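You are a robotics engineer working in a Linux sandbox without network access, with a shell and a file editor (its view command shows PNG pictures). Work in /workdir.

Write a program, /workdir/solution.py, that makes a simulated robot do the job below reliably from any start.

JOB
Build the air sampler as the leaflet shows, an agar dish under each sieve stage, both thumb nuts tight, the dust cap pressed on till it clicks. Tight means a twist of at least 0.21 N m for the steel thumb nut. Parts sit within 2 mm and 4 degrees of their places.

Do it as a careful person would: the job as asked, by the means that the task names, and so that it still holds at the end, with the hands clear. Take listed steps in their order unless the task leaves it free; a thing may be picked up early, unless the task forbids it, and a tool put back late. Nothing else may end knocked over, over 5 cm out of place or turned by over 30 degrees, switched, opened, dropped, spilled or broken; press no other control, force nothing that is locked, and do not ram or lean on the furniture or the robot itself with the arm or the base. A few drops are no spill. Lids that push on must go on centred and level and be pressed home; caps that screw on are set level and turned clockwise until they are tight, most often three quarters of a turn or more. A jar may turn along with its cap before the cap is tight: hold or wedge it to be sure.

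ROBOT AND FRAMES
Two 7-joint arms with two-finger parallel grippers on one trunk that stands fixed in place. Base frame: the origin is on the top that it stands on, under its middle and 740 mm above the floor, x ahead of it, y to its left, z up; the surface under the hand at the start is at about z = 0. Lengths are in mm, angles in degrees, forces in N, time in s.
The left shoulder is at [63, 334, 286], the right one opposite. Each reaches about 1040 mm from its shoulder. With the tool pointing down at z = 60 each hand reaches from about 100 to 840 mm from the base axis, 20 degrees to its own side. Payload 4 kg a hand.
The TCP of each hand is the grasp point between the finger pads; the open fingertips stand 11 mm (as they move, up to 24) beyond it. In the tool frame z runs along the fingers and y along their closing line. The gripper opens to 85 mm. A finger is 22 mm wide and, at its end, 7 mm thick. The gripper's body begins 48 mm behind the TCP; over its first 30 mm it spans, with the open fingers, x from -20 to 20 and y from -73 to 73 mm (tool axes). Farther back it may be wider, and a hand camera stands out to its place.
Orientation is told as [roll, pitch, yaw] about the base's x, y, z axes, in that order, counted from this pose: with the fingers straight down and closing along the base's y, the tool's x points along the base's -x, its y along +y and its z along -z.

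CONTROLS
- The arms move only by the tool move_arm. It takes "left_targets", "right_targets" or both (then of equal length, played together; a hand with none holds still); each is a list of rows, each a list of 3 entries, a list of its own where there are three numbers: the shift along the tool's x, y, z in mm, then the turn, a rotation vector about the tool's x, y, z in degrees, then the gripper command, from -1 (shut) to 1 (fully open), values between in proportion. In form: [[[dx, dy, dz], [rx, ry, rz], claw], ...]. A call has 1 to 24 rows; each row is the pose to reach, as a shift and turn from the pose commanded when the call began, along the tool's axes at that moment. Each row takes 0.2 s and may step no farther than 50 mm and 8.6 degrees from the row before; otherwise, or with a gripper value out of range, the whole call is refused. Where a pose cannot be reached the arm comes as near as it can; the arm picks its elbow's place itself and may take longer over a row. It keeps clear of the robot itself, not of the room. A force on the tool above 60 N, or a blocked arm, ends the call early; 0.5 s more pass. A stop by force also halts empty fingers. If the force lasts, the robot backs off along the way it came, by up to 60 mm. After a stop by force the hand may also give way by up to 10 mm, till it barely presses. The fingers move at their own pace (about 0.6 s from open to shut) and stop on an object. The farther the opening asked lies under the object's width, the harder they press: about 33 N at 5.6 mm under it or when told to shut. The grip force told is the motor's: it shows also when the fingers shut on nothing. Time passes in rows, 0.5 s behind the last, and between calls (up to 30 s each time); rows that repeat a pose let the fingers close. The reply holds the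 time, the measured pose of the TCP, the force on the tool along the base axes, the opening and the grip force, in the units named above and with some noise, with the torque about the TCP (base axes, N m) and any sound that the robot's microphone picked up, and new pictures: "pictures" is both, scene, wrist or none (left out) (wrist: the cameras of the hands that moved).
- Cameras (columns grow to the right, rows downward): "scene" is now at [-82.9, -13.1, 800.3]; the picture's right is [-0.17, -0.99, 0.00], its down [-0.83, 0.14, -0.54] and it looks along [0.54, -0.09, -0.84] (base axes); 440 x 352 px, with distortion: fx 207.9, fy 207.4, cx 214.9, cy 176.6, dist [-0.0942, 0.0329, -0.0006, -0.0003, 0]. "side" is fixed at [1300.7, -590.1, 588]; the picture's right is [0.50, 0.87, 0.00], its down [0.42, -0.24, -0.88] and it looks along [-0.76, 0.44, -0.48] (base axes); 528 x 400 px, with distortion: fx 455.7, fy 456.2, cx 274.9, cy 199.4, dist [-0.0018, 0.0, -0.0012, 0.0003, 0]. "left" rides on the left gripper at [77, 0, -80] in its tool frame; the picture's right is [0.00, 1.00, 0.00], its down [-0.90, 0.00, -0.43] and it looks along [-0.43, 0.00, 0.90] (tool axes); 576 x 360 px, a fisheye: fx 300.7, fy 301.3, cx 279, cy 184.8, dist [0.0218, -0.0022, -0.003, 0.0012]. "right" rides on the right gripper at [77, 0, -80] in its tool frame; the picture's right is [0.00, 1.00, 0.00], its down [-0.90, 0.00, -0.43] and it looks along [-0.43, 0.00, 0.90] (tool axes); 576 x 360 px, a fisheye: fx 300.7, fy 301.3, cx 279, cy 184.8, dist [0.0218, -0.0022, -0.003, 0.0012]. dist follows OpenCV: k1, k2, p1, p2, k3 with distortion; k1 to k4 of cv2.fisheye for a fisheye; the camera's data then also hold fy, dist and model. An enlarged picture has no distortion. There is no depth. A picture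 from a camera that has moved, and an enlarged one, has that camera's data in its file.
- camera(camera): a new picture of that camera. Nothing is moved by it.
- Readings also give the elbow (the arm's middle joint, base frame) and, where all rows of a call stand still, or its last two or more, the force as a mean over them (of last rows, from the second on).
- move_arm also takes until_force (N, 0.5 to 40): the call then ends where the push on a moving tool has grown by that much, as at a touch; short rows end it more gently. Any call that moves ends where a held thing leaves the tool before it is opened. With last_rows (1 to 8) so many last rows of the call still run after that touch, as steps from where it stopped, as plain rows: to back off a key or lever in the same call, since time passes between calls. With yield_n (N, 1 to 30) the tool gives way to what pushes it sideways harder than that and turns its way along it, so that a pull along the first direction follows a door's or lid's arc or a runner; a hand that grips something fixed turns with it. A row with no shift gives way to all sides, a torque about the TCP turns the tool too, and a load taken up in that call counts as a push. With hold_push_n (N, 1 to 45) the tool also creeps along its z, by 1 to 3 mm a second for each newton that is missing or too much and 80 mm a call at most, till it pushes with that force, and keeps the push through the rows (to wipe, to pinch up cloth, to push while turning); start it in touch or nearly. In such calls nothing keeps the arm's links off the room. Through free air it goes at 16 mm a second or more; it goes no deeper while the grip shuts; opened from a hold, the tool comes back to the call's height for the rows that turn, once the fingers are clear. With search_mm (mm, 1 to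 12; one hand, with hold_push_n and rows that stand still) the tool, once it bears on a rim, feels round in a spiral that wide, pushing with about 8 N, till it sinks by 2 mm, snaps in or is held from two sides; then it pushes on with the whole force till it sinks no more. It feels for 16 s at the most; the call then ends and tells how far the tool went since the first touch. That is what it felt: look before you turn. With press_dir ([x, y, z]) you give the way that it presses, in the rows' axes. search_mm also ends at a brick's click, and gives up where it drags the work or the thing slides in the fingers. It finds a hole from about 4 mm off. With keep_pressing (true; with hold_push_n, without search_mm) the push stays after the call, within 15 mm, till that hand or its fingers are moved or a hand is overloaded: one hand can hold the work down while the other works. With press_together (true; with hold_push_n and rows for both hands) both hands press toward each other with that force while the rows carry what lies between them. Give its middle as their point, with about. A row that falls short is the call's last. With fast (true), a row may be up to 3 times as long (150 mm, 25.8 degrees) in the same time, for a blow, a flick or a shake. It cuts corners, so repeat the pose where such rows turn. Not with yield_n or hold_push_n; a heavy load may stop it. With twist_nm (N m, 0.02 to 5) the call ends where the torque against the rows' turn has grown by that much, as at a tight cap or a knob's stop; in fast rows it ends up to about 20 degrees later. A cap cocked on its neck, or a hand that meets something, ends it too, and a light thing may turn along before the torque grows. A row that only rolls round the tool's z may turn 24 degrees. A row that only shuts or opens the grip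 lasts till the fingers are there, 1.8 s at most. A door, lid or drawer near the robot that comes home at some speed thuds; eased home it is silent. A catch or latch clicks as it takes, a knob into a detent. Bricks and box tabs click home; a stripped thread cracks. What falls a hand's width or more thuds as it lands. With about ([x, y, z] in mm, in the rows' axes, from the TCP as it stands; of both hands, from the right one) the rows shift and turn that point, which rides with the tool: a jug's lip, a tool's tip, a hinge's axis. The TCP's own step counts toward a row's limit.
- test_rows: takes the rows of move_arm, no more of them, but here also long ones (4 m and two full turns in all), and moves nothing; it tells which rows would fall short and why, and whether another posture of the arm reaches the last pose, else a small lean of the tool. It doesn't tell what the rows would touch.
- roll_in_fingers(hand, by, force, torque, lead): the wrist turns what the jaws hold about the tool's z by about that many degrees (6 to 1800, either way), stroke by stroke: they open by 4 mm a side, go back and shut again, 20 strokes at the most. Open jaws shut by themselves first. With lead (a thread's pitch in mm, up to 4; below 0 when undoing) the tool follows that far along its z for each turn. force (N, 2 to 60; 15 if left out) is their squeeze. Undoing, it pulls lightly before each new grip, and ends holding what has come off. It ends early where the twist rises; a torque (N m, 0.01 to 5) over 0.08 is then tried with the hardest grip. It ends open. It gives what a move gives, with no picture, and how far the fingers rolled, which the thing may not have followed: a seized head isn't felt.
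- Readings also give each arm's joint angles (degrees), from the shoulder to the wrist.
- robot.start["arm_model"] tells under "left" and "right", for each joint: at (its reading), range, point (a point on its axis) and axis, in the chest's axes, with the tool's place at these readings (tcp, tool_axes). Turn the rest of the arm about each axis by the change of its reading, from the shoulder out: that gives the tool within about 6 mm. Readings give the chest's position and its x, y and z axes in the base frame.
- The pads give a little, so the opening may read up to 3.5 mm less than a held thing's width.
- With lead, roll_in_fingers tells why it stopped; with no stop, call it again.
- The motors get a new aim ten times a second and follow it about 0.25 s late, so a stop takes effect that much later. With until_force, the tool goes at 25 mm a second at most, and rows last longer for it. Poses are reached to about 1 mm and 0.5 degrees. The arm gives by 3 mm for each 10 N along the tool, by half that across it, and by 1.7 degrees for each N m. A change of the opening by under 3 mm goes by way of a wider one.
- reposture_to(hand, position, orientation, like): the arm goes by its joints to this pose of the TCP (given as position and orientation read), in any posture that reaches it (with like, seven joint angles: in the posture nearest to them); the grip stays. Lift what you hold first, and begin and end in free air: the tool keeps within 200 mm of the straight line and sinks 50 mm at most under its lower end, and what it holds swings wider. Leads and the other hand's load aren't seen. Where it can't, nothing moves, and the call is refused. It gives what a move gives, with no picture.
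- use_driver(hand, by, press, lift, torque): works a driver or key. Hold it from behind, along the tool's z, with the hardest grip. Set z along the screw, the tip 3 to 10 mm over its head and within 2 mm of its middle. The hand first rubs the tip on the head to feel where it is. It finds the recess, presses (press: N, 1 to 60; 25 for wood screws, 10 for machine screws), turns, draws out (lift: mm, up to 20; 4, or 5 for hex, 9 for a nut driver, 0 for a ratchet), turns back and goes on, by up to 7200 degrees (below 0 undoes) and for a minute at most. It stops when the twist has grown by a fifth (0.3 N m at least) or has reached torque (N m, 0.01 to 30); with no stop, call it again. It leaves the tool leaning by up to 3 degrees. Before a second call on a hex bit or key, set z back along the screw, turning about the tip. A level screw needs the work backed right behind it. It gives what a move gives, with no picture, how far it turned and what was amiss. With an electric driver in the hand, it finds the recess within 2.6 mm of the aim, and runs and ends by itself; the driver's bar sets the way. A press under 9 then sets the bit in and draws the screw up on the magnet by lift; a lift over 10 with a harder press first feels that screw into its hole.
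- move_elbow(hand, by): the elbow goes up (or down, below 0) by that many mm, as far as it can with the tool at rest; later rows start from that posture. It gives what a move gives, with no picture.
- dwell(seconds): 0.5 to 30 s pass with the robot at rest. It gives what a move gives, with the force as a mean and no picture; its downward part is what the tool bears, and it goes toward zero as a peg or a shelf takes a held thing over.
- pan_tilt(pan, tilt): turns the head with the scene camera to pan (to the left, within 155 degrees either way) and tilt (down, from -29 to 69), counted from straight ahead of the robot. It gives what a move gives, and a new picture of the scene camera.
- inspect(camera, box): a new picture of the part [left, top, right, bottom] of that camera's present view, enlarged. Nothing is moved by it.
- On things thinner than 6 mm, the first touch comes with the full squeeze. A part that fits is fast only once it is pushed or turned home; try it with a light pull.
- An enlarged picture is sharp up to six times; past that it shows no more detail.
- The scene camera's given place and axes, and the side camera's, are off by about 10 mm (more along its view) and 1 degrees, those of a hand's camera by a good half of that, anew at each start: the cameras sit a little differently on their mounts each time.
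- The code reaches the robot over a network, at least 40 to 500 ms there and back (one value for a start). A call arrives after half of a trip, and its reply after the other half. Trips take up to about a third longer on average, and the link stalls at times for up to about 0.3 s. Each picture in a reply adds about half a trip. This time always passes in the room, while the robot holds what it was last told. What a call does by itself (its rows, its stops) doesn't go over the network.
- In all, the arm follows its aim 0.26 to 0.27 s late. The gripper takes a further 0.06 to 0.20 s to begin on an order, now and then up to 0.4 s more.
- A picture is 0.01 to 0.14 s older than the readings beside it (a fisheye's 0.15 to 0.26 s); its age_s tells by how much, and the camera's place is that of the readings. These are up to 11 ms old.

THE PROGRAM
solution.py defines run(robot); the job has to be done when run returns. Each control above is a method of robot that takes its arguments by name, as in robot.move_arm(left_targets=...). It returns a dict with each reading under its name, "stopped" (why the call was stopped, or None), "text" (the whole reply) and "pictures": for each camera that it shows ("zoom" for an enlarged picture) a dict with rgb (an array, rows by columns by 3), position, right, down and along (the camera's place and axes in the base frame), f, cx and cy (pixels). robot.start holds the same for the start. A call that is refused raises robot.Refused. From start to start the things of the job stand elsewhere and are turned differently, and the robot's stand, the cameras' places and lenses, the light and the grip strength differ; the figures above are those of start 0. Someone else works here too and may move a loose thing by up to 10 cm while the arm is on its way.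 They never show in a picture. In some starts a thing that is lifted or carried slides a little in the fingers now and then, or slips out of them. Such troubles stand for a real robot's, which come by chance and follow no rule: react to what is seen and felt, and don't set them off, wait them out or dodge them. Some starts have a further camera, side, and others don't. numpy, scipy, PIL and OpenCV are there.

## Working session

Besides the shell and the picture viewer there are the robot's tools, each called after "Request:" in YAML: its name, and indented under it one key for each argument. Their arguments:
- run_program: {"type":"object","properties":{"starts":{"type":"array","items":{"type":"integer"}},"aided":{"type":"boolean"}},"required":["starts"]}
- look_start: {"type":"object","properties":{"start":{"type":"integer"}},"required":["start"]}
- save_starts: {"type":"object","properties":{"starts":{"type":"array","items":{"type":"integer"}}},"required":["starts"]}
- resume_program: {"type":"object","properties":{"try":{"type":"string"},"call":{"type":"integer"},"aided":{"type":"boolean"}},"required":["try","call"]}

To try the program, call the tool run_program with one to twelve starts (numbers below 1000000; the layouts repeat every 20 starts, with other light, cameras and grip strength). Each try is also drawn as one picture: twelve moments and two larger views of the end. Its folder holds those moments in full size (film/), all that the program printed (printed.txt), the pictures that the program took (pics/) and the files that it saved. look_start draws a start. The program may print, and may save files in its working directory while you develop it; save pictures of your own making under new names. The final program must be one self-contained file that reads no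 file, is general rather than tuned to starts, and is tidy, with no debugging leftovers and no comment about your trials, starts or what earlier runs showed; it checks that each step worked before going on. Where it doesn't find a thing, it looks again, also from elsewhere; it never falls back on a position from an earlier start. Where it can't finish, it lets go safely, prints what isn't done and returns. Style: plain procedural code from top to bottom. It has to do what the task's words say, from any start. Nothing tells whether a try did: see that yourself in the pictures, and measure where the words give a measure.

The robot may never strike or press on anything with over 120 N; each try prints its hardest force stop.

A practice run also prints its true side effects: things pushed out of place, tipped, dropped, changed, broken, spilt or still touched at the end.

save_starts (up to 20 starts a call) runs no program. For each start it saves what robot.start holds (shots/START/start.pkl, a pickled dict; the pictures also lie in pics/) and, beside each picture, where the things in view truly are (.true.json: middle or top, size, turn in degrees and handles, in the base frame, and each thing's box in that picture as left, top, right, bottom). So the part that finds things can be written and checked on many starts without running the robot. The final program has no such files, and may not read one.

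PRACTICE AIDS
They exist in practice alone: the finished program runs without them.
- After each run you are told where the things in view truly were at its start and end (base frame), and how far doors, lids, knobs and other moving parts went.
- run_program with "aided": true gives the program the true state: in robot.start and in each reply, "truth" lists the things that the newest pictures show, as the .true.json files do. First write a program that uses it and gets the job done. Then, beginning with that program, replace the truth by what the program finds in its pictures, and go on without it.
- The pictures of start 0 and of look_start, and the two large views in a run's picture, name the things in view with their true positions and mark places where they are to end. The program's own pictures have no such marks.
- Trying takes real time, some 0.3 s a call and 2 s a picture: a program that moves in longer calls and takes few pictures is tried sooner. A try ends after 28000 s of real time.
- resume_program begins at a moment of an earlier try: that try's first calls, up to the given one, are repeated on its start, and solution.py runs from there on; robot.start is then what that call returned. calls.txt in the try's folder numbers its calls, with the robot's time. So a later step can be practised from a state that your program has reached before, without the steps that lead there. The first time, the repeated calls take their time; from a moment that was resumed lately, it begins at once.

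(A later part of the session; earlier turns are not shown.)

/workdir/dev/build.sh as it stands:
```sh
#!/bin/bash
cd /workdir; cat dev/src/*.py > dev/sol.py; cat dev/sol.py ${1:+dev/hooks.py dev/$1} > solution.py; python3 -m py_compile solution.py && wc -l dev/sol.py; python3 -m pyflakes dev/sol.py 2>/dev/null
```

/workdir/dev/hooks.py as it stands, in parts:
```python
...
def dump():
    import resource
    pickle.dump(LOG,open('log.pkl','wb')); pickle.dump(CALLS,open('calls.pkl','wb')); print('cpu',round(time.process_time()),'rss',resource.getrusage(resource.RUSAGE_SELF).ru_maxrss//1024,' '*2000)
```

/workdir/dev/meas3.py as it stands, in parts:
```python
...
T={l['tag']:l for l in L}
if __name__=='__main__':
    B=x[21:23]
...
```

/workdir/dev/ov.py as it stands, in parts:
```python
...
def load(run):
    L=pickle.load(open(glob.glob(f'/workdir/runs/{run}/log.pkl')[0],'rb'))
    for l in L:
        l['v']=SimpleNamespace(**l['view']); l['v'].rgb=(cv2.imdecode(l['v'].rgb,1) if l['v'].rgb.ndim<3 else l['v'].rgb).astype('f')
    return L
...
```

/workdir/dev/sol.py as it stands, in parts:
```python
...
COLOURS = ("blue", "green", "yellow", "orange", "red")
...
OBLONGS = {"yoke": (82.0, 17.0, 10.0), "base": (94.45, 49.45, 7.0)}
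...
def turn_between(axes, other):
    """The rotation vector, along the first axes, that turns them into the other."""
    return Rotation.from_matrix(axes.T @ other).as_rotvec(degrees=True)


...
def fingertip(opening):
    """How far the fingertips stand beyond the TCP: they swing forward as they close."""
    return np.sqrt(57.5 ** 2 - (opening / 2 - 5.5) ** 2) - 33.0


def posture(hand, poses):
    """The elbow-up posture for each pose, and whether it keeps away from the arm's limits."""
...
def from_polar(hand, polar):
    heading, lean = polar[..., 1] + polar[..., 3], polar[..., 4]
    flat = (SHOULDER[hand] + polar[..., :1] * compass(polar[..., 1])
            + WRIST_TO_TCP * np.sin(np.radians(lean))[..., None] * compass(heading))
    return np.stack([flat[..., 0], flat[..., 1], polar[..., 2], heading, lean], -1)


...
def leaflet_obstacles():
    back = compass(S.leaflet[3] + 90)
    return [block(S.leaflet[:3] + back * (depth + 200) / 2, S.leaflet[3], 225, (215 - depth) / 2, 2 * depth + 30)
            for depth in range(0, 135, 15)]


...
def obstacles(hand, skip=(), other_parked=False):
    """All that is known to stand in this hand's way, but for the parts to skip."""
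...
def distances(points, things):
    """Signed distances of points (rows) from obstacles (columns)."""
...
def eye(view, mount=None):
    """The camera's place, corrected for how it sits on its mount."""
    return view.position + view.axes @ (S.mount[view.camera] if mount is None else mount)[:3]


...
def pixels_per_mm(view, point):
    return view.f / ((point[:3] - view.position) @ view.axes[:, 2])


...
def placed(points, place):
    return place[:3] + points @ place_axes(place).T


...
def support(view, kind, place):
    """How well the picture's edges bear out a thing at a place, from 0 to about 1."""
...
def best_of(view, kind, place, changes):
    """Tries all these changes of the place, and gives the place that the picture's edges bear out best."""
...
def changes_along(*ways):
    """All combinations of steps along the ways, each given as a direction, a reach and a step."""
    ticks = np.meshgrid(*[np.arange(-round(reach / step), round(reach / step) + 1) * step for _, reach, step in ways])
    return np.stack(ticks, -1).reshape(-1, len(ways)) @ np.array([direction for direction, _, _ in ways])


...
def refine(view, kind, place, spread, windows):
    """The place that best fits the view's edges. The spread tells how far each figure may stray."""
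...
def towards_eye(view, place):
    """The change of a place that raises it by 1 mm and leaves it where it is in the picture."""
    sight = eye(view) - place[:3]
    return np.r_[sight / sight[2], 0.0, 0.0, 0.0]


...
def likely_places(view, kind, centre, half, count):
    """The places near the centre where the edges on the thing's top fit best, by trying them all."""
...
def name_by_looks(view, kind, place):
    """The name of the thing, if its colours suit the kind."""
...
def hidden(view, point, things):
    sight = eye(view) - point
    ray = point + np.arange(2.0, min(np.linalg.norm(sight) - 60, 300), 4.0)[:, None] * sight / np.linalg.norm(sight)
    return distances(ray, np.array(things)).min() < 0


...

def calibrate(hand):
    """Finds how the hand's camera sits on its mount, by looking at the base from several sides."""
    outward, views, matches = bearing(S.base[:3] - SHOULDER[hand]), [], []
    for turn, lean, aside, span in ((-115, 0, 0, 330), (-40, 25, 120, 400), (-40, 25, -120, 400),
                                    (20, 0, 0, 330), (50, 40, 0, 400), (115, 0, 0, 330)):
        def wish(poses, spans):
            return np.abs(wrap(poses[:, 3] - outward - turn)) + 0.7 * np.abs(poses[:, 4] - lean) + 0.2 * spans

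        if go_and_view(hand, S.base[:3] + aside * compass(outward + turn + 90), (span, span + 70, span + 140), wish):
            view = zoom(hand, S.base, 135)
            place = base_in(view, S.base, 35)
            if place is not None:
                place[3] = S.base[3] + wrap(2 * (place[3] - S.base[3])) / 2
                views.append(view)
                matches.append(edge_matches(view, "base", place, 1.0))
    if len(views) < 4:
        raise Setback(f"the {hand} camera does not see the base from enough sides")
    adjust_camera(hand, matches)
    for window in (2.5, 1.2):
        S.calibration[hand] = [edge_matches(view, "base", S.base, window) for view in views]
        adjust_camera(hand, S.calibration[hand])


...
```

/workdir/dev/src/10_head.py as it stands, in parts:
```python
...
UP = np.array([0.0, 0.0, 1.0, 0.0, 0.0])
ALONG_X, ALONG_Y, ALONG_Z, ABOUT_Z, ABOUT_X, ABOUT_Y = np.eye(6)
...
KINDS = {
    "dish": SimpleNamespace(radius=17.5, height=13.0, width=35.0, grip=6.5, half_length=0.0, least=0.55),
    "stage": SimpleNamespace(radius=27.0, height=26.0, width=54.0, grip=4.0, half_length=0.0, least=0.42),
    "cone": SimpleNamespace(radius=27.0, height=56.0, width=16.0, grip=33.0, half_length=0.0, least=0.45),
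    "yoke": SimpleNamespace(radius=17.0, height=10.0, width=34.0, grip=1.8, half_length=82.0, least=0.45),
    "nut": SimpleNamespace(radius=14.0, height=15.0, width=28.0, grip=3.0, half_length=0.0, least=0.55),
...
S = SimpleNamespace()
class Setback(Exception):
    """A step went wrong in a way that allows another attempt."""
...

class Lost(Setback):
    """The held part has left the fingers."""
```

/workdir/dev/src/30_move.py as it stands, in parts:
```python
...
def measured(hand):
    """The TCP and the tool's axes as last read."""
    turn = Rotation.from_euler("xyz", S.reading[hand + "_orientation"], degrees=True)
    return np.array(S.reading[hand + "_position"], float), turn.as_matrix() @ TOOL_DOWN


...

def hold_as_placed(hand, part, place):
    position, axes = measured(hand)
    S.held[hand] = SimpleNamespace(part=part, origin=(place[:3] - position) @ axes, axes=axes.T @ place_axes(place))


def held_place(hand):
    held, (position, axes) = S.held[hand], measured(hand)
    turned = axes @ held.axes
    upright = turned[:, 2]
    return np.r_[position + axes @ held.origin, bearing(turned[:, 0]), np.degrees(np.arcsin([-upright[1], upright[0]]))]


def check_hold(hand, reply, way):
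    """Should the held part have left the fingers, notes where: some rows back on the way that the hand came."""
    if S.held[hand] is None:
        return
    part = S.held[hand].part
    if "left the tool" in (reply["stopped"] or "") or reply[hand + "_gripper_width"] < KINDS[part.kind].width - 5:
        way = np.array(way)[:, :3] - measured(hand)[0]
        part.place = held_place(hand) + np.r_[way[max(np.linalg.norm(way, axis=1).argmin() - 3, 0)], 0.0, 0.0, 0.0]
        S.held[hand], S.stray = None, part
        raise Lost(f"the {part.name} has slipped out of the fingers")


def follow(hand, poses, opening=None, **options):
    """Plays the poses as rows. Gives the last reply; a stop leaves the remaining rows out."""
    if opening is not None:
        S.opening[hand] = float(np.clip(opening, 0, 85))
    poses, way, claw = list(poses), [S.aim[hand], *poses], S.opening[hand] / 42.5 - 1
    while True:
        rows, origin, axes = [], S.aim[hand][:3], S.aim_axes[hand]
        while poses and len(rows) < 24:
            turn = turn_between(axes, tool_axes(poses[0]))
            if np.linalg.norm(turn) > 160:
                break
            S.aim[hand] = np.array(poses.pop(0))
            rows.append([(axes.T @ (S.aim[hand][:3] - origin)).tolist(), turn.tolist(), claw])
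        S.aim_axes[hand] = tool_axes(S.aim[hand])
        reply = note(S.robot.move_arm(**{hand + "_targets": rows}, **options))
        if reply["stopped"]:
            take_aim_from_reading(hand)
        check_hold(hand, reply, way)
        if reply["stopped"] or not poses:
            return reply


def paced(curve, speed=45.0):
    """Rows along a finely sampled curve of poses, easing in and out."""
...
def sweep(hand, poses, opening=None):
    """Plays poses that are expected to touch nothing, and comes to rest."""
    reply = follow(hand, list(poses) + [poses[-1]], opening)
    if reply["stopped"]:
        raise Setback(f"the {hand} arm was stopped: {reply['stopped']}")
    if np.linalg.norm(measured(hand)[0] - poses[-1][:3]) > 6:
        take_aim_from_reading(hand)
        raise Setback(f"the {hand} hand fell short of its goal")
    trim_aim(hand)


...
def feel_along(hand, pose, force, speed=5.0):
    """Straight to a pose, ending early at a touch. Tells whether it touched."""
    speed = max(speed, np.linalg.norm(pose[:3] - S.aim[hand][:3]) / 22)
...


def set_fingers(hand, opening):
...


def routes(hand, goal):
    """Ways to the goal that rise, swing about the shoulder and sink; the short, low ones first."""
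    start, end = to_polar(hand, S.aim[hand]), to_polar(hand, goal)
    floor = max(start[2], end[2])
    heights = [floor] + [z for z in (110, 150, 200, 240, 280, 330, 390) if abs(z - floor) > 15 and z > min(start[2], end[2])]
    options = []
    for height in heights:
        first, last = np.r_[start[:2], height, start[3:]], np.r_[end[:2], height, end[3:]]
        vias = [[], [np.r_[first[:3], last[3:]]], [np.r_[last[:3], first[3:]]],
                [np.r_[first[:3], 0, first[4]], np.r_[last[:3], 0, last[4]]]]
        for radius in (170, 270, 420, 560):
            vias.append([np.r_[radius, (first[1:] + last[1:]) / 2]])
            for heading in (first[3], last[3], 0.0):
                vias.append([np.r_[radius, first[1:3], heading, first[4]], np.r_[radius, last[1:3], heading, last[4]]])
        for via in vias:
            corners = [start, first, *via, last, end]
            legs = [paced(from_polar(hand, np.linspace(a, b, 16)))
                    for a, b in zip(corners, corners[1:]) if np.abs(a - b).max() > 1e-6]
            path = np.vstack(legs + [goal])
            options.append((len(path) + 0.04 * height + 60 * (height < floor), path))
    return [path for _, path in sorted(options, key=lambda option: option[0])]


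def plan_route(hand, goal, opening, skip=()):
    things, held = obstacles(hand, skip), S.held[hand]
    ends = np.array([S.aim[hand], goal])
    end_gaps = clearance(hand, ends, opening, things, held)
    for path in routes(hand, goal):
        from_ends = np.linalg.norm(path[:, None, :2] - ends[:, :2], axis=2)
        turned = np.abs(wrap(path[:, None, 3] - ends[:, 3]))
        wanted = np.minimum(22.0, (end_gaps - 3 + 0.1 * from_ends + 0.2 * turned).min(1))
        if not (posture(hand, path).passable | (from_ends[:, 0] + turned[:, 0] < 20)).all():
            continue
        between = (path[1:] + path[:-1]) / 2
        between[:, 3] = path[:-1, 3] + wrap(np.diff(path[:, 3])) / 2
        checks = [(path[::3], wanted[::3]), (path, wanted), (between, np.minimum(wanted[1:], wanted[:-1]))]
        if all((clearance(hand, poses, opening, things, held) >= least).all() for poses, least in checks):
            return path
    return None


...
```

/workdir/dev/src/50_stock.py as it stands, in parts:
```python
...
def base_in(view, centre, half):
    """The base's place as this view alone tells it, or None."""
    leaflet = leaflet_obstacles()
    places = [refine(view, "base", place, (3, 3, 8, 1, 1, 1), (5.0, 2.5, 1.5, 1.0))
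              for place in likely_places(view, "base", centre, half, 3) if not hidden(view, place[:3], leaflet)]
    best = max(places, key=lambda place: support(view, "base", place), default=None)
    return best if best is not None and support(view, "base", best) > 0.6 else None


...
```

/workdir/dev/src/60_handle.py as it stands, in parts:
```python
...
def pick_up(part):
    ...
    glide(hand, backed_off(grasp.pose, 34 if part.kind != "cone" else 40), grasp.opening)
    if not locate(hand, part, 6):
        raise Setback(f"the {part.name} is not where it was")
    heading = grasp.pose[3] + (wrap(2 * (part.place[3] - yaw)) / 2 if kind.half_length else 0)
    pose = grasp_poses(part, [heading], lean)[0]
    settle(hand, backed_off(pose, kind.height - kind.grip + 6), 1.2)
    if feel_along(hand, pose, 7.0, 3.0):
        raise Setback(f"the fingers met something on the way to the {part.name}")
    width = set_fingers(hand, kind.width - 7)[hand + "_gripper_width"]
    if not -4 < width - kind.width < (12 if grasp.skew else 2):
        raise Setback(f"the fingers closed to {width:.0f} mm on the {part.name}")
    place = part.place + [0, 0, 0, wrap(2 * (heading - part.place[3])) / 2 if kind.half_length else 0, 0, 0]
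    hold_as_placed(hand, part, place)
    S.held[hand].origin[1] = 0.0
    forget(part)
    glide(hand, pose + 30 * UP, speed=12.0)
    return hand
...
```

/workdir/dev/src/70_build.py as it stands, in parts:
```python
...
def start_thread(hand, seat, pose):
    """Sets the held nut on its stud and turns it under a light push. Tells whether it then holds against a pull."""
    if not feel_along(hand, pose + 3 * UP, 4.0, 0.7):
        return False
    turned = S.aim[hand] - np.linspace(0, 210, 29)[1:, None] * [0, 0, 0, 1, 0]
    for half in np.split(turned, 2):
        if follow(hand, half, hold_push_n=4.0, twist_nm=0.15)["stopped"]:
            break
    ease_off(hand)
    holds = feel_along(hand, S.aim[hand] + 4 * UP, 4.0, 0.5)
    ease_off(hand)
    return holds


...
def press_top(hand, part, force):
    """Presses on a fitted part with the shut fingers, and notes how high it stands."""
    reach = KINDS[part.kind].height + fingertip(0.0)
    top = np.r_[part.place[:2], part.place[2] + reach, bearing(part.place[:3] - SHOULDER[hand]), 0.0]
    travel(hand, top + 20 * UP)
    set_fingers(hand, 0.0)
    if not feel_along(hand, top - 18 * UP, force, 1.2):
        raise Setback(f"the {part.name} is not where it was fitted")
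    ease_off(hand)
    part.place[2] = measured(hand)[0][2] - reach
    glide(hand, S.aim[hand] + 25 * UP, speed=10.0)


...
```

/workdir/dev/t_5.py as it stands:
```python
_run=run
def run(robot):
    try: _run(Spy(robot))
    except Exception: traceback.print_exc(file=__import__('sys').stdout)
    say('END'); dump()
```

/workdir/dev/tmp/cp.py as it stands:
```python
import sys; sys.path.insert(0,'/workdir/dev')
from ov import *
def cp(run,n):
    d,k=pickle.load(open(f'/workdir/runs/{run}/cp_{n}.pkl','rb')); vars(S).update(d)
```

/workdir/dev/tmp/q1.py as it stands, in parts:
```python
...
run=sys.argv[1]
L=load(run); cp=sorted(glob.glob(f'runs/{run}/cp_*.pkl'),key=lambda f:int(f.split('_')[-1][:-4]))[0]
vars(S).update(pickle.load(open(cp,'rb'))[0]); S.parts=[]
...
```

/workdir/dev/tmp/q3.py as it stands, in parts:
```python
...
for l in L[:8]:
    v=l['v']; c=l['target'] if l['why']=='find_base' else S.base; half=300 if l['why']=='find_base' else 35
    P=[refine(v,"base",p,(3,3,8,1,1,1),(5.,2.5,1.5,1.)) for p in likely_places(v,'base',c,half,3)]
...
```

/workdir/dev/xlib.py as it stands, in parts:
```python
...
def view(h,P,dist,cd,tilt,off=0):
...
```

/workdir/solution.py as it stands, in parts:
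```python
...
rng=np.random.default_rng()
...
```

```bash
cd /workdir; for d in runs/017_*; do echo $d; grep -E "LANDED|odd one|cannot be|another grasp|met something|closed to" $d/printed.txt | sed -E 's/ +/ /g; s/\[ /[/g; s/ \]/]/g' | cut -c1-150 | grep -v "tilt 0 z \[0" | uniq -c | head -12; done
```

```text
runs/017_start22
      1 #143 t413 LANDED nut at [615. -185. 190.] rel [66. -0. 190.] tilt 0 z [183.0, 198.0] guess off [-1. 1.]
runs/017_start23
runs/017_start25
      1 #65 t197 LANDED dish at [378. -91. 7.] rel [27. 94. 7.] tilt 180 z [0.0, 13.0] guess off [-32. 73.]
      1 #96 t274 LANDED blue at [433. -105. 13.] rel [82. 80. 13.] tilt 180 z [0.0, 26.0] guess off [82. 80.]
      1 the dish cannot be reached
      1 #117 t338 LANDED dish at [335. -186. 42.] rel [-16. -1. 42.] tilt 180 z [35.0, 48.0] guess off [-16. -1.]
runs/017_start27
      1 #110 t370 LANDED dish at [101. -39. 18.] rel [-88. 84. 18.] tilt 90 z [-7.0, 43.0] guess off [-84. -88.]
      1 #146 t470 LANDED blue at [185. 49. 43.] rel [-0. -0. 43.] tilt 0 z [30.0, 56.0] guess off [-0. -0.]
      1 odd one set aside
      1 #376 t1012 LANDED orange at [185. 51. 106.] rel [2. -0. 106.] tilt 0 z [93.0, 119.0] guess off [0. 1.]
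      1 odd one set aside
      1 #459 t1219 LANDED dish at [185. 50. 121.] rel [1. -0. 121.] tilt 0 z [114.0, 127.0] guess off [0. 0.]
      1 odd one set aside
      1 #524 t1376 LANDED red at [177. 51. 129.] rel [2. 8. 129.] tilt 12 z [108.0, 149.0] guess off [-26. 5.]
      1 odd one set aside
      1 #618 t1611 LANDED cone at [269. 55. 18.] rel [6. -84. 18.] tilt 114 z [-24.0, 61.0] guess off [84. 5.]
runs/017_start28
runs/017_start29
      1 the dish cannot be reached
      1 #106 t350 LANDED blue at [558. -184. 45.] rel [8. 2. 45.] tilt 10 z [27.0, 64.0] guess off [8. 2.]
      1 odd one set aside
      1 #222 t677 LANDED dish at [548. -206. 84.] rel [-2. -20. 84.] tilt 0 z [77.0, 90.0] guess off [-1. -13.]
      1 #238 t719 LANDED dish at [449. -69. 18.] rel [-100. 117. 18.] tilt 90 z [-4.0, 40.0] guess off [28. 5.]
      1 #254 t764 LANDED yellow at [550. -185. 85.] rel [0. 1. 85.] tilt 0 z [72.0, 98.0] guess off [0. 1.]
      1 odd one set aside
      6 the orange cannot be reached
      1 #379 t1140 LANDED dish at [550. -185. 113.] rel [0. 1. 113.] tilt 0 z [106.0, 119.0] guess off [43. -43.]
      1 odd one set aside
      1 #406 t1209 LANDED dish at [452. -71. 18.] rel [-97. 115. 18.] tilt 90 z [-5.0, 40.0] guess off [10. 21.]
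      1 #434 t1284 LANDED red at [474. -31. 13.] rel [-75. 155. 13.] tilt 180 z [0.0, 26.0] guess off [-6. 74.]
runs/017_start30
      1 #55 t162 LANDED dish at [542. -45. 7.] rel [92. 141. 7.] tilt 180 z [0.0, 13.0] guess off [92. 141.]
      1 #119 t320 LANDED dish at [450. -185. 58.] rel [-0. 1. 58.] tilt 0 z [51.0, 64.0] guess off [-0. 1.]
      1 odd one set aside
      1 #162 t422 LANDED dish at [449. -185. 58.] rel [-1. 1. 58.] tilt 0 z [51.0, 64.0] guess off [-1. 1.]
      1 odd one set aside
      1 #203 t512 LANDED dish at [378. -228. 15.] rel [-72. -42. 15.] tilt 180 z [8.0, 21.0] guess off [-72. -42.]
      1 #221 t556 LANDED green at [450. -185. 64.] rel [-0. 1. 64.] tilt 0 z [51.0, 77.0] guess off [-0. 1.]
      1 odd one set aside
      1 #251 t622 LANDED green at [520. -108. 13.] rel [70. 78. 13.] tilt 180 z [0.0, 26.0] guess off [70. 78.]
      1 #280 t684 LANDED dish at [469. -253. 10.] rel [19. -67. 10.] tilt 14 z [-2.0, 23.0] guess off [-1. -10.]
      1 odd one set aside
      1 #350 t835 LANDED yellow at [452. -188. 66.] rel [2. -2. 66.] tilt 6 z [50.0, 83.0] guess off [2. -2.]
runs/017_start32
      1 #62 t185 LANDED dish at [551. -183. 40.] rel [1. 3. 40.] tilt 11 z [29.0, 50.0] guess off [1. 3.]
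      1 odd one set aside
      1 #93 t260 LANDED dish at [640. -378. 7.] rel [89. -192. 7.] tilt 180 z [0.0, 13.0] guess off [90. -192.]
      1 #124 t339 LANDED blue at [481. -149. 21.] rel [-69. 37. 21.] tilt 180 z [8.0, 34.0] guess off [-69. 37.]
      1 #145 t394 LANDED dish at [511. -331. 7.] rel [-40. -145. 7.] tilt 180 z [0.0, 13.0] guess off [52. -52.]
      1 #165 t444 LANDED green at [1175. -10. 12.] rel [625. 174. 12.] tilt 116 z [-22.0, 45.0] guess off [625. 176.]
      1 #309 t810 LANDED dish at [549. -186. 58.] rel [-1. -0. 58.] tilt 0 z [51.0, 64.0] guess off [-1. -0.]
      1 odd one set aside
      1 the orange needs another grasp
      1 #384 t1000 LANDED orange at [564. -92. 21.] rel [14. 94. 21.] tilt 18 z [-3.0, 45.0] guess off [13. 87.]
      1 odd one set aside
      1 #430 t1113 LANDED dish at [511. -331. 7.] rel [-40. -145. 7.] tilt 180 z [0.0, 13.0] guess off [-26. -159.]
runs/017_start33
      1 #110 t380 LANDED dish at [184. -150. 37.] rel [-0. 1. 37.] tilt 0 z [30.0, 43.0] guess off [-1. 0.]
      1 odd one set aside
      1 #140 t450 LANDED dish at [156. -190. 26.] rel [-40. 29. 26.] tilt 90 z [4.0, 47.0] guess off [-29. -40.]
      1 #171 t525 LANDED blue at [305. -224. 13.] rel [-74. -120. 13.] tilt 180 z [0.0, 26.0] guess off [120. -74.]
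      1 #187 t564 LANDED dish at [203. 63. 7.] rel [213. -18. 7.] tilt 180 z [0.0, 13.0] guess off [16. 103.]
      7 the green cannot be reached
      1 #224 t693 LANDED dish at [185. -150. 37.] rel [-0. 0. 37.] tilt 0 z [30.0, 43.0] guess off [-0. 0.]
      1 odd one set aside
      1 #271 t823 LANDED dish at [156. -190. 26.] rel [-40. 29. 26.] tilt 90 z [4.0, 47.0] guess off [-29. -40.]
      1 #323 t968 LANDED yellow at [229. -82. 21.] rel [68. -44. 21.] tilt 0 z [8.0, 34.0] guess off [31. 49.]
      1 odd one set aside
      1 #412 t1189 LANDED orange at [185. -150. 64.] rel [-0. 0. 64.] tilt 0 z [51.0, 77.0] guess off [0. -0.]
runs/017_start34
      1 #52 t158 LANDED dish at [557. -188. 48.] rel [8. -3. 48.] tilt 90 z [25.0, 70.0] guess off [8. -3.]
```

```bash
cd /workdir/dev; python3 - <<'E'
import re
def sub(f,a,b,n=1):
    s=open(f).read(); assert s.count(a)>=1,(f,a); open(f,'w').write(s.replace(a,b) if n==0 else s.replace(a,b,n))
M='src/30_move.py'
sub(M,'''def hold_as_placed(''','''def arrived(hand):
    position, axes = measured(hand)
    return np.linalg.norm(position - S.aim[hand][:3]) < 6 and np.linalg.norm(turn_between(axes, S.aim_axes[hand])) < 4


def hold_as_placed(''')
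sub(M,'''        if reply["stopped"] or not poses:
            return reply''','''        if reply["stopped"] or not poses or not arrived(hand):
            return reply''')
sub(M,'''    if np.linalg.norm(measured(hand)[0] - poses[-1][:3]) > 6:
''','''    if not arrived(hand):
''')
sub(M,'''    part = S.held[hand].part
    if "left the tool" in (reply["stopped"] or "") or reply[hand + "_gripper_width"] < KINDS[part.kind].width - 5:
        way = np.array(way)[:, :3] - measured(hand)[0]
        part.place = held_place(hand) + np.r_[way[max(np.linalg.norm(way, axis=1).argmin() - 3, 0)], 0.0, 0.0, 0.0]
        S.held[hand], S.stray = None, part
        raise Lost(f"the {part.name} has slipped out of the fingers")
''','''    part, width = S.held[hand].part, reply[hand + "_gripper_width"]
    if width < 0.7 * KINDS[part.kind].width:
        way = np.array(way)[:, :3] - measured(hand)[0]
        part.place = held_place(hand) + np.r_[way[max(np.linalg.norm(way, axis=1).argmin() - 3, 0)], 0.0, 0.0, 0.0]
        S.held[hand], S.stray = None, part
        raise Setback(f"the {part.name} has slipped out of the fingers")
    if part.kind == "stage" and width < KINDS["stage"].width - 6 and S.held[hand].origin[2] < fingertip(width) + 15:
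        S.held[hand].origin[2] = fingertip(width) + 22
        raise Setback(f"the {part.name} stage has slid down and hangs by its rim")
''')
sub('src/10_head.py','''

class Lost(Setback):
    """The held part has left the fingers."""
''','')
sub(M,'''        if not (posture(hand, path).passable | (from_ends[:, 0] + turned[:, 0] < 20)).all():''',
'''        if not (posture(hand, path).passable | (np.linalg.norm(path[:, :3] - ends[0, :3], axis=1) + turned[:, 0] < 20)).all():''')
sub(M,'''        for via in vias:
            corners = [start, first, *via, last, end]
            legs = [paced(from_polar(hand, np.linspace(a, b, 16)))
                    for a, b in zip(corners, corners[1:]) if np.abs(a - b).max() > 1e-6]
            path = np.vstack(legs + [goal])
            options.append((len(path) + 0.04 * height + 60 * (height < floor), path))
''','''        ways = [(0, [first, *via, last]) for via in vias] + [(60, [first]), (60, [last])]
        for handicap, corners in ways:
            corners = [start, *corners, end]
            legs = [paced(from_polar(hand, np.linspace(a, b, 16)))
                    for a, b in zip(corners, corners[1:]) if np.abs(a - b).max() > 1e-6]
            path = np.vstack(legs + [goal])
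            options.append((len(path) + handicap + 0.04 * height + 60 * (height < floor), path))
''')
sub('src/60_handle.py','set_fingers(hand, kind.width - 7)','set_fingers(hand, 0.0)')
sub('src/70_build.py','feel_along(hand, S.aim[hand] + 4 * UP, 4.0, 0.5)','feel_along(hand, S.aim[hand] + 11 * UP, 4.0, 0.5)')
E
./build.sh t_5.py; cat > tmp/q4.py <<'E'
from cp import *
import glob
def base_in2(view, centre, half):
    places=[]
    for place in likely_places(view,'base',centre,half,3):
        if hidden(view, place[:3], leaflet_obstacles()): continue
        ways=changes_along((ALONG_X,8,1.0),(ALONG_Y,8,1.0),(towards_eye(view,place),30,3.0),(ABOUT_Z,1.5,0.75))
        places.append(refine(view,'base',best_of(view,'base',place,ways),(3,3,8,1,1,1),(2.5,1.5,1.0)))
    return places
for run in ('017_start28','017_start22','017_start25','017_start27','017_start29','017_start33'):
    L=load(run); cp(run,int(sorted(glob.glob(f'runs/{run}/cp_*.pkl'),key=lambda s:int(s.split('_')[-1][:-4]))[0].split('_')[-1][:-4]))
    for l in L[:9]:
        if l['why'] not in('find_base','calibrate'): continue
        v=l['v']; S.mount[v.camera]=np.zeros(7); c=l['target'] if l['why']=='find_base' else S.base; half=300 if l['why']=='find_base' else 35
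        P=[refine(v,"base",p,(3,3,8,1,1,1),(5.,2.5,1.5,1.)) for p in likely_places(v,'base',c,half,3)]
        t=time.time(); Q=base_in2(v,c,half); t=time.time()-t
        f=lambda P:' '.join(f"z{p[2]:.0f}:{support(v,'base',p):.2f}" for p in P)
        print(run[4:],l['why'][:4],f(P),'|',f(Q),round(t,1))
E
cd tmp; python3 q4.py
```

```text
1587 dev/sol.py
start28 find z-5:0.55 z-2:0.54 z0:0.45 | z-17:0.80 z-18:0.57 z-16:0.48 4.7
start28 find z-13:0.69 z5:0.48 z0:0.46 | z-13:0.69 z6:0.48 z-19:0.48 3.6
start28 cali z-2:0.58 z-1:0.38 | z-12:0.80 z27:0.39 1.7
start28 cali z-6:0.55 z-5:0.58 z-6:0.38 | z-16:0.77 z-16:0.77 z-18:0.42 2.3
start28 cali z-15:0.77 z-15:0.76 z-13:0.44 | z-15:0.77 z-11:0.66 z-6:0.39 2.6
start28 cali z-8:0.57 z-5:0.32 z-9:0.28 | z-12:0.76 z-13:0.41 z-13:0.34 2.3
start28 cali z-5:0.56 z-6:0.54 z0:0.26 | z-10:0.59 z-16:0.76 z-18:0.40 2.5
start28 cali z-5:0.53 z-12:0.35 z-11:0.36 | z-12:0.78 z-13:0.35 z-12:0.35 2.3
start28 cali z-3:0.58 z-1:0.38 z-1:0.33 | z-12:0.80 z-2:0.38 z-3:0.34 2.8
start22 find z-3:0.79 z-0:0.52 z1:0.48 | z-3:0.79 z-16:0.55 z-16:0.50 3.4
start22 cali z-2:0.78 z-2:0.44 z-3:0.16 | z-2:0.78 z0:0.44 z-7:0.22 2.3
start22 cali z-2:0.75 z-3:0.39 z-3:0.38 | z-2:0.75 z-2:0.42 z9:0.34 2.5
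start22 cali z-3:0.78 z-2:0.47 z-4:0.41 | z-3:0.78 z-3:0.47 z-4:0.40 3.5
start22 cali z-3:0.76 z-4:0.37 z-1:0.34 | z-3:0.76 z-4:0.38 z-2:0.35 3.5
start22 cali z-2:0.78 z-2:0.46 z-3:0.32 | z-2:0.78 z5:0.40 z-3:0.33 2.7
start22 cali z-2:0.79 z-2:0.39 z-2:0.39 | z-2:0.79 z27:0.41 z6:0.31 2.6
start25 find z-4:0.72 z7:0.46 z2:0.45 | z-4:0.72 z8:0.46 z34:0.57 3.9
start25 cali z-1:0.82 z1:0.43 z-0:0.33 | z-1:0.82 z-1:0.43 z0:0.34 2.6
start25 cali z-5:0.80 z-4:0.43 z-5:0.33 | z-5:0.80 z-6:0.43 z4:0.33 3.2
start25 cali z-3:0.80 z-0:0.44 z-2:0.34 | z-3:0.80 z-3:0.44 z-3:0.34 3.1
start25 cali z-1:0.81 z-2:0.42 z1:0.25 | z-1:0.81 z5:0.35 z-5:0.27 3.4
start25 cali z-7:0.79 z1:0.34 z0:0.32 | z-7:0.79 z-8:0.35 z-13:0.36 3.4
start25 cali z-1:0.81 z-2:0.37 z-1:0.31 | z-1:0.81 z-3:0.37 z1:0.33 3.3
start27 find z-2:0.55 z2:0.27 z-1:0.24 | z-14:0.76 z-23:0.40 z-19:0.52 4.4
start27 find z-1:0.36 z0:0.00 z-1:0.00 | z-18:0.37 z0:0.00 z-1:0.00 3.7
start27 find z-9:0.74 z1:0.44 z-6:0.43 | z-9:0.74 z14:0.43 z-8:0.43 5.1
start27 cali z-3:0.54 z-6:0.36 z-0:0.19 | z-9:0.77 z17:0.37 z1:0.18 3.0
start27 cali z-10:0.78 z-11:0.39 z-11:0.36 | z-10:0.78 z20:0.44 z-11:0.35 3.2
start27 cali z1:0.47 z3:0.24 z-2:0.24 | z-14:0.78 z15:0.41 z-9:0.26 3.2
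start27 cali z-7:0.60 z-11:0.41 z-0:0.25 | z-10:0.82 z14:0.44 z-9:0.35 3.3
start27 cali z-10:0.60 z-1:0.27 z-13:0.33 | z-7:0.57 z-9:0.27 z26:0.36 3.2
start27 cali z-1:0.61 z-1:0.21 z-2:0.37 | z-9:0.76 z-9:0.32 z-10:0.40 2.9
start29 find z-2:0.80 z2:0.50 z3:0.43 | z-2:0.80 z2:0.50 z-27:0.54 4.0
start29 cali z1:0.79 z3:0.35 z1:0.28 | z1:0.79 z0:0.34 z1:0.29 2.7
start29 cali z-2:0.79 z-3:0.42 z-3:0.17 | z-2:0.79 z-3:0.42 z-4:0.17 3.1
start29 cali z-1:0.80 z-1:0.43 z3:0.12 | z-1:0.80 z7:0.35 z-15:0.15 3.4
start29 cali z-0:0.78 z-1:0.34 z1:0.32 | z-0:0.78 z-1:0.34 z1:0.32 2.6
start29 cali z-3:0.81 z-3:0.44 z-2:0.42 | z-3:0.81 z-3:0.44 z-3:0.43 3.0
start29 cali z0:0.79 z0:0.30 z0:0.13 | z0:0.79 z0:0.29 z-25:0.20 3.4
start33 find z5:0.80 z3:0.42 z3:0.41 | z5:0.80 z4:0.41 z4:0.41 4.5
start33 cali z3:0.75 z2:0.40 z4:0.32 | z3:0.75 z2:0.39 z3:0.32 3.4
start33 cali z5:0.75 z3:0.16 z2:0.15 | z5:0.75 z24:0.17 z28:0.15 3.4
start33 cali z4:0.75 z2:0.41 z4:0.31 | z4:0.75 z2:0.41 z10:0.27 3.0
start33 cali z3:0.76 z2:0.22 z-1:0.17 | z3:0.76 z2:0.22 z-12:0.21 2.8
start33 cali z3:0.71 z3:0.41 z3:0.33 | z3:0.71 z3:0.41 z-30:0.24 3.3
start33 cali z3:0.78 z3:0.35 z2:0.22 | z3:0.78 z3:0.37 z-32:0.25 3.6
```

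```bash
cd /workdir/dev; python3 - <<'E'
def sub(f,a,b,n=1):
    s=open(f).read(); assert s.count(a)>=1,(f,a); open(f,'w').write(s.replace(a,b,n))
sub('src/50_stock.py','''    leaflet = leaflet_obstacles()
    places = [refine(view, "base", place, (3, 3, 8, 1, 1, 1), (5.0, 2.5, 1.5, 1.0))
              for place in likely_places(view, "base", centre, half, 3) if not hidden(view, place[:3], leaflet)]
    best = max(places, key=lambda place: support(view, "base", place), default=None)
    return best if best is not None and support(view, "base", best) > 0.6 else None
''','''    def fitted_base(place):
        changes = changes_along((ALONG_X, 7, 1), (ALONG_Y, 7, 1), (towards_eye(view, place), 24, 3), (ABOUT_Z, 1.5, 0.75))
        return refine(view, "base", best_of(view, "base", place, changes), (3, 3, 8, 1, 1, 1), (2.5, 1.5, 1.0))

    for place in likely_places(view, "base", centre, half, 3):
        if not hidden(view, place[:3], leaflet_obstacles()):
            place = fitted_base(fitted_base(place))
            if support(view, "base", place) > 0.63:
                return place
    return None
''')
E
cat > tmp/edit.py <<'E'
def sub(f,a,b,n=1):
    f='/workdir/dev/src/'+f; s=open(f).read(); assert s.count(a)>=1,(f,a); open(f,'w').write(s.replace(a,b,n))
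E
./build.sh t_5.py; cat > tmp/q5.py <<'E'
from cp import *
import glob
out=[]
for d in sorted(glob.glob('runs/017_*')):
    run=d[5:]; L=load(run)
    cps=sorted(int(s.split('_')[-1][:-4]) for s in glob.glob(f'{d}/cp_*.pkl'))
    for l in L:
        if 'stray' in l and l['t']['tilt']<35:
            n=max([c for c in cps if c<=l['n']]); dd,k=pickle.load(open(f'{d}/cp_{n}.pkl','rb'))
            l['S']=dd; l['run']=run; out.append(l)
            print(run,l['n'],l['stray'],l['t']['centre'],l['t']['tilt'],l['radius'],l['v'].rgb.shape,round(pixels_per_mm(l['v'],np.array(l['t']['centre'])),1),l['guess'][:3].round())
pickle.dump(out,open('dev/tmp/strays.pkl','wb'))
E
cd tmp; python3 q5.py | awk 'NR%3==1' | head -50
```

```text
1592 dev/sol.py
017_start22 143 nut [615.0, -185.0, 190.0] 0 150 (576, 576, 3) 6.4 [ 616. -186.  183.]
017_start27 148 blue [185.0, 49.0, 43.0] 0 70 (576, 576, 3) 4.0 [185.  49. 108.]
017_start27 224 green [354.0, -172.0, 13.0] 0 150 (576, 576, 3) 1.8 [ 332. -115.  125.]
017_start27 297 yellow [293.0, 48.0, 13.0] 0 150 (576, 576, 3) 1.8 [273.  32.  97.]
017_start27 379 orange [185.0, 51.0, 106.0] 0 70 (576, 576, 3) 4.0 [185.  50. 176.]
017_start27 459 dish [185.0, 50.0, 121.0] 0 150 (576, 576, 3) 2.8 [185.  50. 171.]
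017_start27 524 red [177.0, 51.0, 129.0] 12 150 (576, 576, 3) 3.0 [203.  46. 175.]
017_start27 551 red [289.0, -29.0, 13.0] 0 150 (576, 576, 3) 1.8 [240.  38. 174.]
017_start29 106 blue [558.0, -184.0, 45.0] 10 150 (576, 576, 3) 2.1 [ 550. -186.  156.]
017_start29 152 dish [575.0, -71.0, 7.0] 0 150 (576, 576, 3) 1.8 [ 568. -102.  120.]
017_start29 222 dish [548.0, -206.0, 84.0] 0 150 (576, 576, 3) 2.5 [ 549. -193.  120.]
017_start29 254 yellow [550.0, -185.0, 85.0] 0 150 (576, 576, 3) 2.5 [ 550. -186.  157.]
017_start29 312 dish [558.0, -310.0, 7.0] 0 150 (576, 576, 3) 1.8 [ 554. -291.  170.]
017_start29 381 dish [550.0, -185.0, 113.0] 0 70 (576, 576, 3) 3.9 [ 507. -142.  110.]
017_start29 466 cone [549.0, -184.0, 126.0] 0 150 (576, 576, 3) 3.3 [ 549. -186.  170.]
017_start29 562 cone [311.0, -7.0, 28.0] 0 150 (576, 576, 3) 1.9 [275.  -1. 117.]
017_start30 122 dish [450.0, -185.0, 58.0] 0 70 (576, 576, 3) 3.9 [ 450. -186.  120.]
017_start30 162 dish [449.0, -185.0, 58.0] 0 150 (576, 576, 3) 2.2 [ 450. -186.  121.]
017_start30 221 green [450.0, -185.0, 64.0] 0 150 (576, 576, 3) 2.3 [ 450. -186.  126.]
017_start30 280 dish [469.0, -253.0, 10.0] 14 150 (576, 576, 3) 1.8 [ 470. -243.  120.]
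017_start30 350 yellow [452.0, -188.0, 66.0] 6 150 (576, 576, 3) 2.3 [ 450. -186.  114.]
017_start30 394 dish [450.0, -185.0, 71.0] 0 150 (576, 576, 3) 2.3 [ 450. -186.  121.]
017_start30 422 dish [414.0, -98.0, 7.0] 0 150 (576, 576, 3) 1.8 [ 429. -134.   68.]
017_start32 67 dish [551.0, -183.0, 40.0] 11 70 (576, 576, 3) 4.1 [ 550. -186.  149.]
017_start32 249 yellow [337.0, 13.0, 13.0] 0 150 (576, 576, 3) 1.8 [386. -26. 175.]
017_start32 312 dish [549.0, -186.0, 58.0] 0 70 (576, 576, 3) 4.0 [ 550. -186.  154.]
017_start32 384 orange [564.0, -92.0, 21.0] 18 150 (576, 576, 3) 1.9 [ 551. -179.  126.]
017_start32 462 cone [608.0, -277.0, 28.0] 0 150 (576, 576, 3) 1.9 [ 590. -231.  222.]
017_start32 514 yoke [585.0, -121.0, 20.0] 13 70 (576, 576, 3) 4.0 [ 550. -186.  242.]
017_start32 571 nut [615.0, -185.0, 191.0] 0 70 (576, 576, 3) 4.0 [ 615. -186.  213.]
017_start33 113 dish [184.0, -150.0, 37.0] 0 70 (576, 576, 3) 3.9 [ 185. -150.  108.]
017_start33 226 dish [185.0, -150.0, 37.0] 0 70 (576, 576, 3) 3.9 [ 185. -150.  120.]
017_start33 323 yellow [229.0, -82.0, 21.0] 0 150 (576, 576, 3) 1.9 [ 198. -131.  216.]
017_start33 412 orange [185.0, -150.0, 64.0] 0 150 (576, 576, 3) 2.2 [ 185. -150.  233.]
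017_start33 489 red [185.0, -150.0, 64.0] 0 150 (576, 576, 3) 2.2 [ 185. -150.  129.]
017_start33 517 red [189.0, -157.0, 66.0] 11 150 (576, 576, 3) 2.2 [ 185. -150.  198.]
017_start33 543 red [256.0, 148.0, 13.0] 0 150 (576, 576, 3) 1.8 [250. 150.   6.]
```

```bash
cd /workdir/dev; cat > tmp/q6.py <<'E'
from cp import *
from multiprocessing import Pool
cv2.setNumThreads(1)
def tipping(kind, axis):
    """The change of a place that tips it by one degree about a level axis through its top."""
    return np.r_[np.cross(KINDS[kind].height * UP[:3], np.radians(axis)), 0.0, axis[:2]]

def fit_tipped(view, kind, place):
    step = max(0.4, 1.0 / pixels_per_mm(view, place))
    for reach, tips in ((1.6, (15, 7.5)), (0.8, (5, 2.5))):
        ways = [(ALONG_X, reach, step), (ALONG_Y, reach, step), (towards_eye(view, place), 4, 4)]
        place = best_of(view, kind, place, changes_along(*ways, *[(tipping(kind, axis), *tips) for axis in np.eye(3)[:2]]))
        place = refine(view, kind, place, (2, 2, 4, 2.0 * (kind in OBLONGS), 5, 5), (2.5 * step, 1.5 * step))
    return place

def fallen_in(view, part, reach):
    things, kind = obstacles(view.camera), KINDS[part.kind]
    claims=[]
    def plausible(place):
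        top=placed(kind.height*UP[:3],place)
        return (distances(place[None,:3], things).min() < kind.radius + 6 or place[2]<8) and not any(other.name == part.name and np.linalg.norm(other.place[:2]-place[:2])<kind.radius and abs(other.place[2]-place[2])<12 for other in S.parts) and distances(top[None], things).min() > -2
    for z in np.arange(0.0, part.place[2] + 8, 8):
        for place in likely_places(view, part.kind, np.r_[part.place[:2], z], reach, 3):
            if plausible(place) and name_by_looks(view, part.kind, place)==part.name:
                claims.append(place)
    claims=sorted(claims,key=lambda p:-support(view,part.kind,p))[:12]
    claims=[fit_tipped(view, part.kind, place) for place in claims]
    claims=[p for p in claims if plausible(p) and name_by_looks(view, part.kind, p)==part.name]
    return sorted(claims,key=lambda p:-support(view,part.kind,p))
D=pickle.load(open('dev/tmp/strays.pkl','rb'))
D=[l for l in D if l['t']['tilt']>3 or l['t']['centre'][2]-KINDS['stage' if l['stray'] in COLOURS else l['stray']].height/2>2]
def job(i):
    l=D[i]; vars(S).update(l['S']); S.parts=l['parts']; v=l['v']; S.mount[v.camera]=l['mount']
    name=l['stray']; kind='stage' if name in COLOURS else name; c=np.array(l['t']['centre']); rng=np.random.default_rng(i)
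    part=SimpleNamespace(kind=kind,name=name,place=np.r_[c[:2]+rng.uniform(-20,20,2),min(l['guess'][2],c[2]+30),0,0,0])
    t=time.time(); C=fallen_in(v,part,60); t=time.time()-t
    f=lambda p:f"{(placed(KINDS[kind].height/2*UP[:3],p)-c).round().astype(int)} t{np.hypot(*p[4:]):.0f} s{support(v,kind,p):.2f}"
    far=[p for p in C if np.linalg.norm(p[:3]-C[0][:3])>10]
    return f"{i} {l['run'][9:]} {name} tilt{l['t']['tilt']} r{l['radius']} {t:.0f}s: "+' | '.join(f(p) for p in C[:1]+far[:1]),C[:1],kind
if __name__=='__main__':
    R=Pool(4).map(job,range(len(D)))
    for r in R: print(r[0].replace('  ',' '))
    pickle.dump(R,open('dev/tmp/q6.pkl','wb'))
E
nproc; cd tmp; time python3 q6.py
```

```text
2
0 22 nut tilt0 r150 11s: [-1 0 0] t0 s0.74 | [ 18  40 -189] t23 s0.47
1 27 blue tilt0 r150 16s: [ 0 -1 1] t2 s0.76 | [ 2 -2 -15] t9 s0.61
2 27 blue tilt0 r70 19s: [ 1 -1 2] t0 s0.77 | [ -6  2 -13] t7 s0.57
3 27 blue tilt0 r70 20s: [0 0 1] t0 s0.76 | [-6 8 19] t6 s0.55
4 27 orange tilt0 r150 21s: [ 0 -1 1] t0 s0.76 | [ 3 -1 20] t14 s0.48
5 27 orange tilt0 r70 24s: [ 1 -1 1] t0 s0.71 | [ 9 -1 16] t10 s0.50
6 27 orange tilt0 r70 24s: [0 0 1] t0 s0.75 | [-6 7 18] t6 s0.55
7 27 dish tilt0 r150 5s: 
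8 27 dish tilt0 r70 6s: 
9 27 dish tilt0 r70 6s: 
10 27 red tilt12 r150 20s: [ 0 -1 0] t12 s0.68 | [ 4 -7 24] t13 s0.49
11 27 red tilt12 r70 28s: [ 1 -1 1] t12 s0.65 | [ -2  1 -10] t16 s0.49
12 27 red tilt12 r70 28s: [ 0 -1 1] t12 s0.76 | [-5 6 18] t7 s0.52
13 29 blue tilt10 r150 20s: [-1 0 1] t10 s0.73 | [-4 -3 21] t10 s0.61
14 29 blue tilt10 r70 23s: [-1 0 1] t10 s0.68 | [ 0  3 -11] t5 s0.49
15 29 blue tilt10 r70 18s: [0 1 2] t10 s0.76 | [ -3 -3 -11] t14 s0.56
16 29 dish tilt0 r150 4s: 
17 29 dish tilt0 r70 4s: 
18 29 dish tilt0 r70 15s: [-1 0 0] t0 s0.81 | [ -5 -11 -26] t20 s0.64
19 29 yellow tilt0 r150 21s: [-1 -1 1] t0 s0.77 | [ -4  3 -15] t16 s0.56
20 29 yellow tilt0 r70 22s: [ 0 -1 1] t0 s0.73 | [ 5 -8 15] t5 s0.50
21 29 yellow tilt0 r70 22s: [-1 0 1] t0 s0.79 | [ -1 -5 -10] t6 s0.58
22 29 dish tilt0 r150 4s: 
23 29 dish tilt0 r70 9s: [ 3 -8 14] t27 s0.62 | [-13 24 -49] t19 s0.32
24 29 dish tilt0 r70 4s: 
25 29 cone tilt0 r150 21s: [ 0 -1 0] t0 s0.76 | [-8 -5 13] t19 s0.37
26 29 cone tilt0 r70 22s: [ 0 -1 0] t0 s0.65 | [ -1  2 -17] t17 s0.45
27 29 cone tilt0 r70 28s: [0 0 0] t0 s0.68 | [ -2 -4 -11] t3 s0.49
28 30 dish tilt0 r150 4s: 
29 30 dish tilt0 r70 3s: 
30 30 dish tilt0 r70 3s: 
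31 30 dish tilt0 r150 4s: 
32 30 dish tilt0 r70 4s: 
33 30 dish tilt0 r70 4s: 
34 30 green tilt0 r150 19s: [ 1 -1 1] t0 s0.77 | [ 3  0 -13] t6 s0.58
35 30 green tilt0 r70 21s: [ 1 -1 1] t0 s0.69 | [ 2  1 -14] t12 s0.48
36 30 green tilt0 r70 17s: [1 0 1] t0 s0.72 | [ 1 -5 -8] t5 s0.55
37 30 dish tilt14 r150 7s: [ 0 -2 -6] t1 s0.78 | [-1 -1 8] t18 s0.70
38 30 dish tilt14 r70 4s: [ 1 -2 1] t14 s0.81
39 30 dish tilt14 r70 7s: [1 2 6] t18 s0.68 | [ 3 8 16] t3 s0.59
40 30 yellow tilt6 r150 19s: [ 1 -1 1] t5 s0.75 | [-2 0 -9] t11 s0.59
41 30 yellow tilt6 r70 17s: [ 0 -1 1] t6 s0.80 | [ 7 -6 18] t5 s0.55
42 30 yellow tilt6 r70 18s: [ 0 -1 1] t5 s0.77 | [ 4 16 35] t10 s0.50
43 30 dish tilt0 r150 3s: 
44 30 dish tilt0 r70 5s: [ 0 -1 1] t1 s0.77
45 30 dish tilt0 r70 15s: [ 0 -1 1] t0 s0.78 | [ 3 9 21] t23 s0.61
46 32 dish tilt11 r150 6s: [0 0 0] t3 s0.72 | [-3 -2 20] t18 s0.70
47 32 dish tilt11 r70 7s: [0 0 0] t11 s0.77 | [10 -6 19] t15 s0.63
48 32 dish tilt11 r70 8s: [-1 -5 -9] t9 s0.74 | [ 2 11 21] t2 s0.72
49 32 dish tilt0 r150 3s: 
50 32 dish tilt0 r70 3s: 
51 32 dish tilt0 r70 4s: 
52 32 orange tilt18 r150 15s: [ 0 -1 0] t13 s0.61 | [-1 -9 13] t15 s0.52
53 32 orange tilt18 r70 12s: [ 1 -1 1] t18 s0.68 | [ 4 -7 14] t15 s0.46
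54 32 orange tilt18 r70 10s: [ 0 -1 0] t18 s0.81 | [-1 5 9] t9 s0.54
55 32 yoke tilt13 r150 30s: [ 0 0 -3] t13 s0.53 | [ 2 -5 16] t10 s0.37
56 32 yoke tilt13 r70 38s: [ 5 -6 13] t5 s0.38 | [ 1 -1 0] t15 s0.36
57 32 yoke tilt13 r70 20s: 
58 32 nut tilt0 r150 10s: [ 0 -1 -1] t0 s0.78 | [-10 -29  9] t1 s0.50
59 32 nut tilt0 r70 8s: [ 1 -1 2] t2 s0.71 | [ 20  40 -192] t11 s0.46
60 32 nut tilt0 r70 11s: [0 2 5] t3 s0.63 | [-43 22 -62] t12 s0.37
61 33 dish tilt0 r150 6s: [ 1 2 16] t3 s0.73 | [ 0 0 -2] t8 s0.72
62 33 dish tilt0 r70 6s: [0 0 0] t0 s0.75 | [-2 -5 9] t1 s0.65
63 33 dish tilt0 r70 7s: [1 0 2] t1 s0.77 | [ 6 -1 13] t23 s0.72
64 33 dish tilt0 r150 8s: [ 0 0 -3] t8 s0.74 | [ 0 2 16] t2 s0.73
65 33 dish tilt0 r70 6s: [0 0 1] t1 s0.77 | [ -4 -12 26] t16 s0.64
66 33 dish tilt0 r70 6s: [1 0 2] t1 s0.78 | [10 -2 19] t0 s0.64
67 33 yellow tilt0 r150 13s: [0 0 2] t0 s0.73 | [-7 -1 26] t10 s0.56
68 33 yellow tilt0 r70 13s: [0 0 1] t0 s0.81 | [-4 1 18] t16 s0.46
69 33 yellow tilt0 r70 13s: [1 0 1] t0 s0.78 | [ 8 0 19] t12 s0.50
70 33 orange tilt0 r150 15s: [0 0 1] t1 s0.75 | [-1 4 21] t1 s0.55
71 33 orange tilt0 r70 16s: [0 0 1] t0 s0.75 | [-9 -4 21] t5 s0.52
72 33 orange tilt0 r70 19s: [0 0 1] t0 s0.73 | [ 8 -2 18] t9 s0.51
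73 33 red tilt0 r150 12s: [0 0 1] t1 s0.78 | [-2 4 22] t9 s0.55
74 33 red tilt0 r70 12s: [0 0 2] t0 s0.72 | [-9 -5 21] t10 s0.50
75 33 red tilt0 r70 21s: [1 0 2] t0 s0.72 | [ 8 -1 17] t8 s0.47
76 33 red tilt11 r150 11s: [0 0 1] t11 s0.70 | [ 0 4 18] t17 s0.55
77 33 red tilt11 r70 13s: [0 0 1] t11 s0.68 | [-5 -1 16] t9 s0.45
78 33 red tilt11 r70 10s: [1 0 1] t11 s0.77 | [17 -1 35] t13 s0.47
real	4m32.438s
user	8m46.853s
sys	0m6.965s
```

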